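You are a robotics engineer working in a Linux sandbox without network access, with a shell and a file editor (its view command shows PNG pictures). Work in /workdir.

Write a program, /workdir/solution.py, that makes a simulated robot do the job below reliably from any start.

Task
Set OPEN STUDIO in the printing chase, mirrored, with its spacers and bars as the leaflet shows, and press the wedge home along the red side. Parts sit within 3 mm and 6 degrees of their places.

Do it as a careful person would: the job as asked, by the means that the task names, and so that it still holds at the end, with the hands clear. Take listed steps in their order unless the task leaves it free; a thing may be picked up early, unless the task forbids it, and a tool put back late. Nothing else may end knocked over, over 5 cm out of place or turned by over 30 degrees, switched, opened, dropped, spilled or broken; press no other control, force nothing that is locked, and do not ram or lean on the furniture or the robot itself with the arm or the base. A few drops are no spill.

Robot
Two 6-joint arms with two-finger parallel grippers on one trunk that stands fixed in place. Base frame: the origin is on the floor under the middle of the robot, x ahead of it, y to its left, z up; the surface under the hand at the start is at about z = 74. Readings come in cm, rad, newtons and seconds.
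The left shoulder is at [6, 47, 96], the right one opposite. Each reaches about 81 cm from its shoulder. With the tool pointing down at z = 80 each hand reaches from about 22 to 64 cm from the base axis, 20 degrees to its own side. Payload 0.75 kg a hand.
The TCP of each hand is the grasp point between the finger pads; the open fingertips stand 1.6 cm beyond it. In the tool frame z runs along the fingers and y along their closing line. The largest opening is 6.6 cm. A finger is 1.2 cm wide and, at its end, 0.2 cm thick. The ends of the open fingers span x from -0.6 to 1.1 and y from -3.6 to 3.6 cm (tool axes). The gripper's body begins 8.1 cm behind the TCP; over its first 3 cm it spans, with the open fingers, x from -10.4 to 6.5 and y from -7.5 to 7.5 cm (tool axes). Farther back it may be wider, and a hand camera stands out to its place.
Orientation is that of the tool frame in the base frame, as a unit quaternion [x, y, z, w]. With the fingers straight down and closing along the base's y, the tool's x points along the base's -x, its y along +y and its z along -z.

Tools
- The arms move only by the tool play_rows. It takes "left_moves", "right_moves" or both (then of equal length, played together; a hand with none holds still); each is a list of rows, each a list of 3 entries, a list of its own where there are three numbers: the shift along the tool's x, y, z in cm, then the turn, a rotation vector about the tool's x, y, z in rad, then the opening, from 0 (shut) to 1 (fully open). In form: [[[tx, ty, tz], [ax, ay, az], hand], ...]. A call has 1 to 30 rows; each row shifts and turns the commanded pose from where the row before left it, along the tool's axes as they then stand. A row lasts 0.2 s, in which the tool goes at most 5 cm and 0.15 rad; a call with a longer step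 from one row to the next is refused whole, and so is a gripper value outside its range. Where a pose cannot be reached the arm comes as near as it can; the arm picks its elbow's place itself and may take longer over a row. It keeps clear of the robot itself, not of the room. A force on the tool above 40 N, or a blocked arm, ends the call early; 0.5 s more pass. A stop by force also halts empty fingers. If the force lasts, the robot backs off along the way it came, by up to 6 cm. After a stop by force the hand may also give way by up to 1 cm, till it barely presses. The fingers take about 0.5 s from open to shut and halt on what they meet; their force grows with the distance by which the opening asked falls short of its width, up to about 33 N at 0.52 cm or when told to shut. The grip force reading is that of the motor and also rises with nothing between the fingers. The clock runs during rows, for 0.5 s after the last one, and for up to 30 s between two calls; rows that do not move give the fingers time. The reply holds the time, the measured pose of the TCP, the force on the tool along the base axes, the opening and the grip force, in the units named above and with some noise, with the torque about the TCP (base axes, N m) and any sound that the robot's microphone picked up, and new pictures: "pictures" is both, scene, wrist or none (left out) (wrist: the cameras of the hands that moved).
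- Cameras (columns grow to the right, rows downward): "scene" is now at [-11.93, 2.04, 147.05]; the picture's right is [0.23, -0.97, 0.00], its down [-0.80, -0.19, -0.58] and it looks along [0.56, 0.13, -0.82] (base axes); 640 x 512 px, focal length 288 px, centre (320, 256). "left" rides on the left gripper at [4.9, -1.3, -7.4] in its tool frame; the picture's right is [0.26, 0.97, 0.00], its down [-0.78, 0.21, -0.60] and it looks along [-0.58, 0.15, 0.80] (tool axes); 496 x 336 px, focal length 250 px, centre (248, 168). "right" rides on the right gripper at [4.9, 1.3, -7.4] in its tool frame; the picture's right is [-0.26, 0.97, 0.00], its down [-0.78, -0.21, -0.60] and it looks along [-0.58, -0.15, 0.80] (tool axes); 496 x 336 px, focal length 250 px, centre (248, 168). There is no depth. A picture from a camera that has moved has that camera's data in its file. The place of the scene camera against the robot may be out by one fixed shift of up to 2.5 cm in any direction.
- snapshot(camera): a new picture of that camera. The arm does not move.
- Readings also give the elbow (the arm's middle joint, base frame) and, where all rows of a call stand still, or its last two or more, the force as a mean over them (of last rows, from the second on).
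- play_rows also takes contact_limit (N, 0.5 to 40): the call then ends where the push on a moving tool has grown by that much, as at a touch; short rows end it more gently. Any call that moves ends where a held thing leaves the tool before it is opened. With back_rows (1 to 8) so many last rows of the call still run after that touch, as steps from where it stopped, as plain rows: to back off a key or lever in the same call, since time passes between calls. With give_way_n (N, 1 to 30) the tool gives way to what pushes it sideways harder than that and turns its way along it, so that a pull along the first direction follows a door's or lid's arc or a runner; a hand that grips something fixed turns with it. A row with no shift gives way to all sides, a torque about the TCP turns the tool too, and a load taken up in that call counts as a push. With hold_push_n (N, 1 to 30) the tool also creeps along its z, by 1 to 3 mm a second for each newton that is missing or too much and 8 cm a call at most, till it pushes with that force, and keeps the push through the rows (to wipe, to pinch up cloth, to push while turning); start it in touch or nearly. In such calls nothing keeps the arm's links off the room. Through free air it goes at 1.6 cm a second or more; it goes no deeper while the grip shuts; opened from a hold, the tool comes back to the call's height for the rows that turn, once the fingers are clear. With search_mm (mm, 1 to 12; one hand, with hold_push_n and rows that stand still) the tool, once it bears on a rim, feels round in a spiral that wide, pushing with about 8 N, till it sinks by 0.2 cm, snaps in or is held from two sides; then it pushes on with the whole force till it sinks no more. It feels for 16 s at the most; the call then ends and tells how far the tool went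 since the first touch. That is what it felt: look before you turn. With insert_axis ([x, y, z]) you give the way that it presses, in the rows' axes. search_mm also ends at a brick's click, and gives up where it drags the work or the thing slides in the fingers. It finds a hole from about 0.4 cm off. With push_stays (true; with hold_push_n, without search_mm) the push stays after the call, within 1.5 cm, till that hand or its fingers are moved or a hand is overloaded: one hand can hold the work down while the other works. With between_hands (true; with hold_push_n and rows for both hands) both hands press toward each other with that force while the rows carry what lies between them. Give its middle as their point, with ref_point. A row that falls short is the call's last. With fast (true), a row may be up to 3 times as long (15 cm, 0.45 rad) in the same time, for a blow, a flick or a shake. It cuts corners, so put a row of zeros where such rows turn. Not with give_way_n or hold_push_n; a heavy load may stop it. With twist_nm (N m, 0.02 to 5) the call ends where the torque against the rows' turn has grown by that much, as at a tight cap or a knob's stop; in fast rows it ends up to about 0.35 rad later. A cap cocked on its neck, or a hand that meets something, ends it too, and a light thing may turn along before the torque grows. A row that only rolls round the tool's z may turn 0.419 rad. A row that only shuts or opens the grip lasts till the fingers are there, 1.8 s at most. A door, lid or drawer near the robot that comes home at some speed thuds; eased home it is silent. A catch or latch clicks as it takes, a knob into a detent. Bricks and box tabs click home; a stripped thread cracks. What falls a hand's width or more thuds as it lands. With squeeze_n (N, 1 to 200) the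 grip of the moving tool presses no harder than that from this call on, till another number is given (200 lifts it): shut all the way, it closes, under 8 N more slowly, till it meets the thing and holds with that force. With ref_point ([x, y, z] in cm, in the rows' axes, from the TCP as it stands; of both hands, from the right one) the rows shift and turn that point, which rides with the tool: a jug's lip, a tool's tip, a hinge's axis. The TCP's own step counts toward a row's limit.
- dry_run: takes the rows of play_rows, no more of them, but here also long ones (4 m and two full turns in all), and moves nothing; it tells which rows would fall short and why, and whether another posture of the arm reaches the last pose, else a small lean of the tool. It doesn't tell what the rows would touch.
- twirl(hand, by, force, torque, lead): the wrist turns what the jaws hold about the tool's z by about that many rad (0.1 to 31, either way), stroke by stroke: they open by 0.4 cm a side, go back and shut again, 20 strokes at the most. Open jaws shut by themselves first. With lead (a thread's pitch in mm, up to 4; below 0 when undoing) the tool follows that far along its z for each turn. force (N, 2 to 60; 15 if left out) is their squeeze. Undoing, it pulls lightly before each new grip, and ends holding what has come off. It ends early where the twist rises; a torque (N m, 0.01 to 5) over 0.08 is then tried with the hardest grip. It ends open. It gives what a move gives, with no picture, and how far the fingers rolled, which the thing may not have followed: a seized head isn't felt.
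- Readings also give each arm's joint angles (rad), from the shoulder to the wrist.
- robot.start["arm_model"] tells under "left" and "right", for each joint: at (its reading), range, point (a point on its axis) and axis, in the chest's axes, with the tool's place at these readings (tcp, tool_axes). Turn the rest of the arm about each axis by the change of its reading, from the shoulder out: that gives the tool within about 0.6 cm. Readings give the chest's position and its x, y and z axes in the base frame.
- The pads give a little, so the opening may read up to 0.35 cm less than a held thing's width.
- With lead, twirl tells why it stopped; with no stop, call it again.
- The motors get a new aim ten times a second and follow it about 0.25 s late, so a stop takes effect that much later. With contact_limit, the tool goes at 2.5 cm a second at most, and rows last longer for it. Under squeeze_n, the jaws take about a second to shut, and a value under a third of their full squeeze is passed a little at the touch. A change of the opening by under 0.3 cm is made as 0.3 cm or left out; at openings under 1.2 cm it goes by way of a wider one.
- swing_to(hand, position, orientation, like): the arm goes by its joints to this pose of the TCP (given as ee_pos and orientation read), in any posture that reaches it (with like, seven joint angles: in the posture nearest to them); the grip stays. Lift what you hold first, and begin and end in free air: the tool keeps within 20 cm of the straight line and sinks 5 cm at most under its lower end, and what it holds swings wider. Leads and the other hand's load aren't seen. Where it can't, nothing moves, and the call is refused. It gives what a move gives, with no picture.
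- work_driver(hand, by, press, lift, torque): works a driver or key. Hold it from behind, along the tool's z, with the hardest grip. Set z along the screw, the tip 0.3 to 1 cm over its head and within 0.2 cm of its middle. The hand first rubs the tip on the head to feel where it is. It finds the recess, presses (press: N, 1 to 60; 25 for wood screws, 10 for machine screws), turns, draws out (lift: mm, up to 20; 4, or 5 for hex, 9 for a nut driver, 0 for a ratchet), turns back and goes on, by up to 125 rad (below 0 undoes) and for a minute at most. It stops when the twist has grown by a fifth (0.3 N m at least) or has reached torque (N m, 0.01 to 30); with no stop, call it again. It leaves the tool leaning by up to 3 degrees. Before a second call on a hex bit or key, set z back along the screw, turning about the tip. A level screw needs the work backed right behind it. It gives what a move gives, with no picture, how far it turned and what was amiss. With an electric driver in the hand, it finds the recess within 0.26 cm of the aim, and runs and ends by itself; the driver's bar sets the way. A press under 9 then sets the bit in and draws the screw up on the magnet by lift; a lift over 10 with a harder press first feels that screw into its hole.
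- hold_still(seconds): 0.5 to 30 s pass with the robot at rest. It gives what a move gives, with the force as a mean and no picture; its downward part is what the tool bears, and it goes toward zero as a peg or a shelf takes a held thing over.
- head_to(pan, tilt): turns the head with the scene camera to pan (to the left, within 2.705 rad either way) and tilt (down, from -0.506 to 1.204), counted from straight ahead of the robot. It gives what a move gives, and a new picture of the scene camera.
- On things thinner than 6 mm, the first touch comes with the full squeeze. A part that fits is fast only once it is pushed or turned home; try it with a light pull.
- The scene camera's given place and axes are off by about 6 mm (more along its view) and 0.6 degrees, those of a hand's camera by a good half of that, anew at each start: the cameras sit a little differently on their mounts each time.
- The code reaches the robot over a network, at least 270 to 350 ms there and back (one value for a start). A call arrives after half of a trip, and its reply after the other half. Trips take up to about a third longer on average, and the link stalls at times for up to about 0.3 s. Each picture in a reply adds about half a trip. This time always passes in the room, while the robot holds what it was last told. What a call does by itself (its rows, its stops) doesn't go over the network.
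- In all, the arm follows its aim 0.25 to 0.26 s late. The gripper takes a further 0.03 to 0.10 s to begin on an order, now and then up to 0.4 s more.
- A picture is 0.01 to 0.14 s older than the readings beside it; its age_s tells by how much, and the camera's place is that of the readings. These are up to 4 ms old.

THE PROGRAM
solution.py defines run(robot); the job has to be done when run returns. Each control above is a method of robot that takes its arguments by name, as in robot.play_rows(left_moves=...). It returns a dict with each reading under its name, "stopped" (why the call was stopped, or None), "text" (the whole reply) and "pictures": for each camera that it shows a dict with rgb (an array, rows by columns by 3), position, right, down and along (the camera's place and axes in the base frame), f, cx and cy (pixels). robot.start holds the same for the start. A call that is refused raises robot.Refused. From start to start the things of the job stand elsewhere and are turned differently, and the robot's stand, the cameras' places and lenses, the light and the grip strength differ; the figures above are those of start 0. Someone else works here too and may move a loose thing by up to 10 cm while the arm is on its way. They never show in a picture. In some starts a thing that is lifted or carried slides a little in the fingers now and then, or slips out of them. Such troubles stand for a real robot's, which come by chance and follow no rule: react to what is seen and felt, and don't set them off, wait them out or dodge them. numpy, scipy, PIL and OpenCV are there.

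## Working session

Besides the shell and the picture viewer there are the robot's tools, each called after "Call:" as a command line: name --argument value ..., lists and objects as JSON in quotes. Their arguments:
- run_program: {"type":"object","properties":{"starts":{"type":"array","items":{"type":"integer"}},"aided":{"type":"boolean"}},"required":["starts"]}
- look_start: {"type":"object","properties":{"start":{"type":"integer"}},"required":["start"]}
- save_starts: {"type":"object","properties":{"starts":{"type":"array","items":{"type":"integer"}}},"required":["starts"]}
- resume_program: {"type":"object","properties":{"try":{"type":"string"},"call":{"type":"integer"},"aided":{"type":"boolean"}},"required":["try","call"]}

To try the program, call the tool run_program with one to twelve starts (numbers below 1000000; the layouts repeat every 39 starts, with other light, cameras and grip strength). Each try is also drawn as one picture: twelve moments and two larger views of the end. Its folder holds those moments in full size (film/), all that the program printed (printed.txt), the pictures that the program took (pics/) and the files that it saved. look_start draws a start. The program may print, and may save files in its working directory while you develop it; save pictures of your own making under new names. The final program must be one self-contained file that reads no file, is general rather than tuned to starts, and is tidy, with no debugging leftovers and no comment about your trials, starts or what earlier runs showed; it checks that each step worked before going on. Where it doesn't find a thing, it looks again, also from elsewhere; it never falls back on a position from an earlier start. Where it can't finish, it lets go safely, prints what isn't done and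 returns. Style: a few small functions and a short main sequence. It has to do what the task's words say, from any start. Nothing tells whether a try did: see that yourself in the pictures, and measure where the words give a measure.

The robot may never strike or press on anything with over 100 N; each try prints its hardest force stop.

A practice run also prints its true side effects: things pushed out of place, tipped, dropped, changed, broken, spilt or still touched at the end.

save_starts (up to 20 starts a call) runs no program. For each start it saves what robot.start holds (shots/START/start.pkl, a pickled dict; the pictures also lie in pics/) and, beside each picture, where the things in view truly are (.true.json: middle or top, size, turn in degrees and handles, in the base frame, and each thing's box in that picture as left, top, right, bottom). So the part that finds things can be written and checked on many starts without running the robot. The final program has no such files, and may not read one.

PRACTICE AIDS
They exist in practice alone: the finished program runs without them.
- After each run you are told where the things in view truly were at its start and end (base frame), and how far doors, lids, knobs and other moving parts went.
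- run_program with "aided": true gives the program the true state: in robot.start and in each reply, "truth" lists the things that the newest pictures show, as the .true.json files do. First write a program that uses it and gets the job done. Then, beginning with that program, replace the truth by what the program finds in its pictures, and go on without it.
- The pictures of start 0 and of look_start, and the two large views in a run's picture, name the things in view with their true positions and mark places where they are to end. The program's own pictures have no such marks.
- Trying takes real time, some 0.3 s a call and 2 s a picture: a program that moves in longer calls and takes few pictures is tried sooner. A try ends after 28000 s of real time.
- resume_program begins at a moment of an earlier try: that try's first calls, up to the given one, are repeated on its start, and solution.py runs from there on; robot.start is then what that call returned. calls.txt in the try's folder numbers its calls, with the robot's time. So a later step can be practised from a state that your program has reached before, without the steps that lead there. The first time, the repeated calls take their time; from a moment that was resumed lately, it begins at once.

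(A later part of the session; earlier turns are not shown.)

View /workdir/v/end061.png

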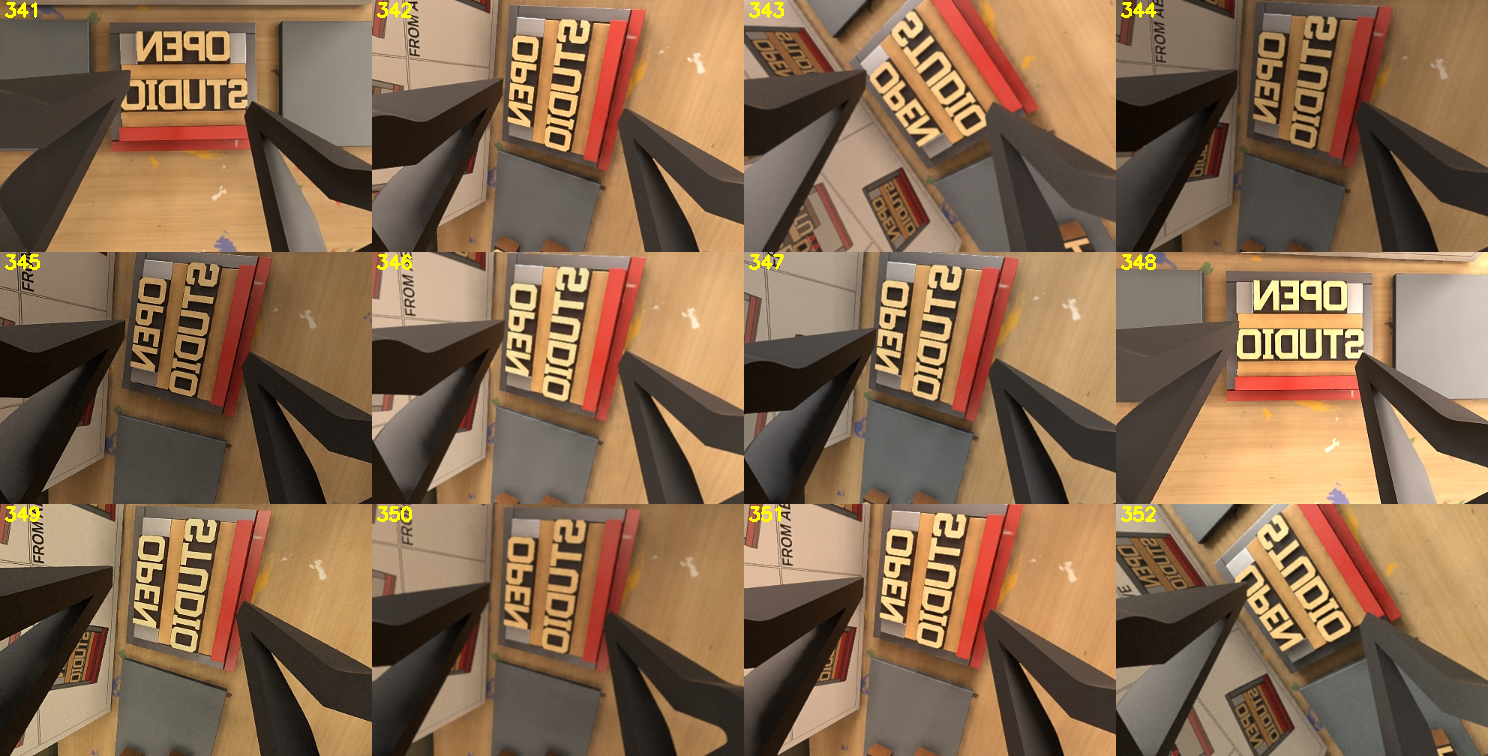

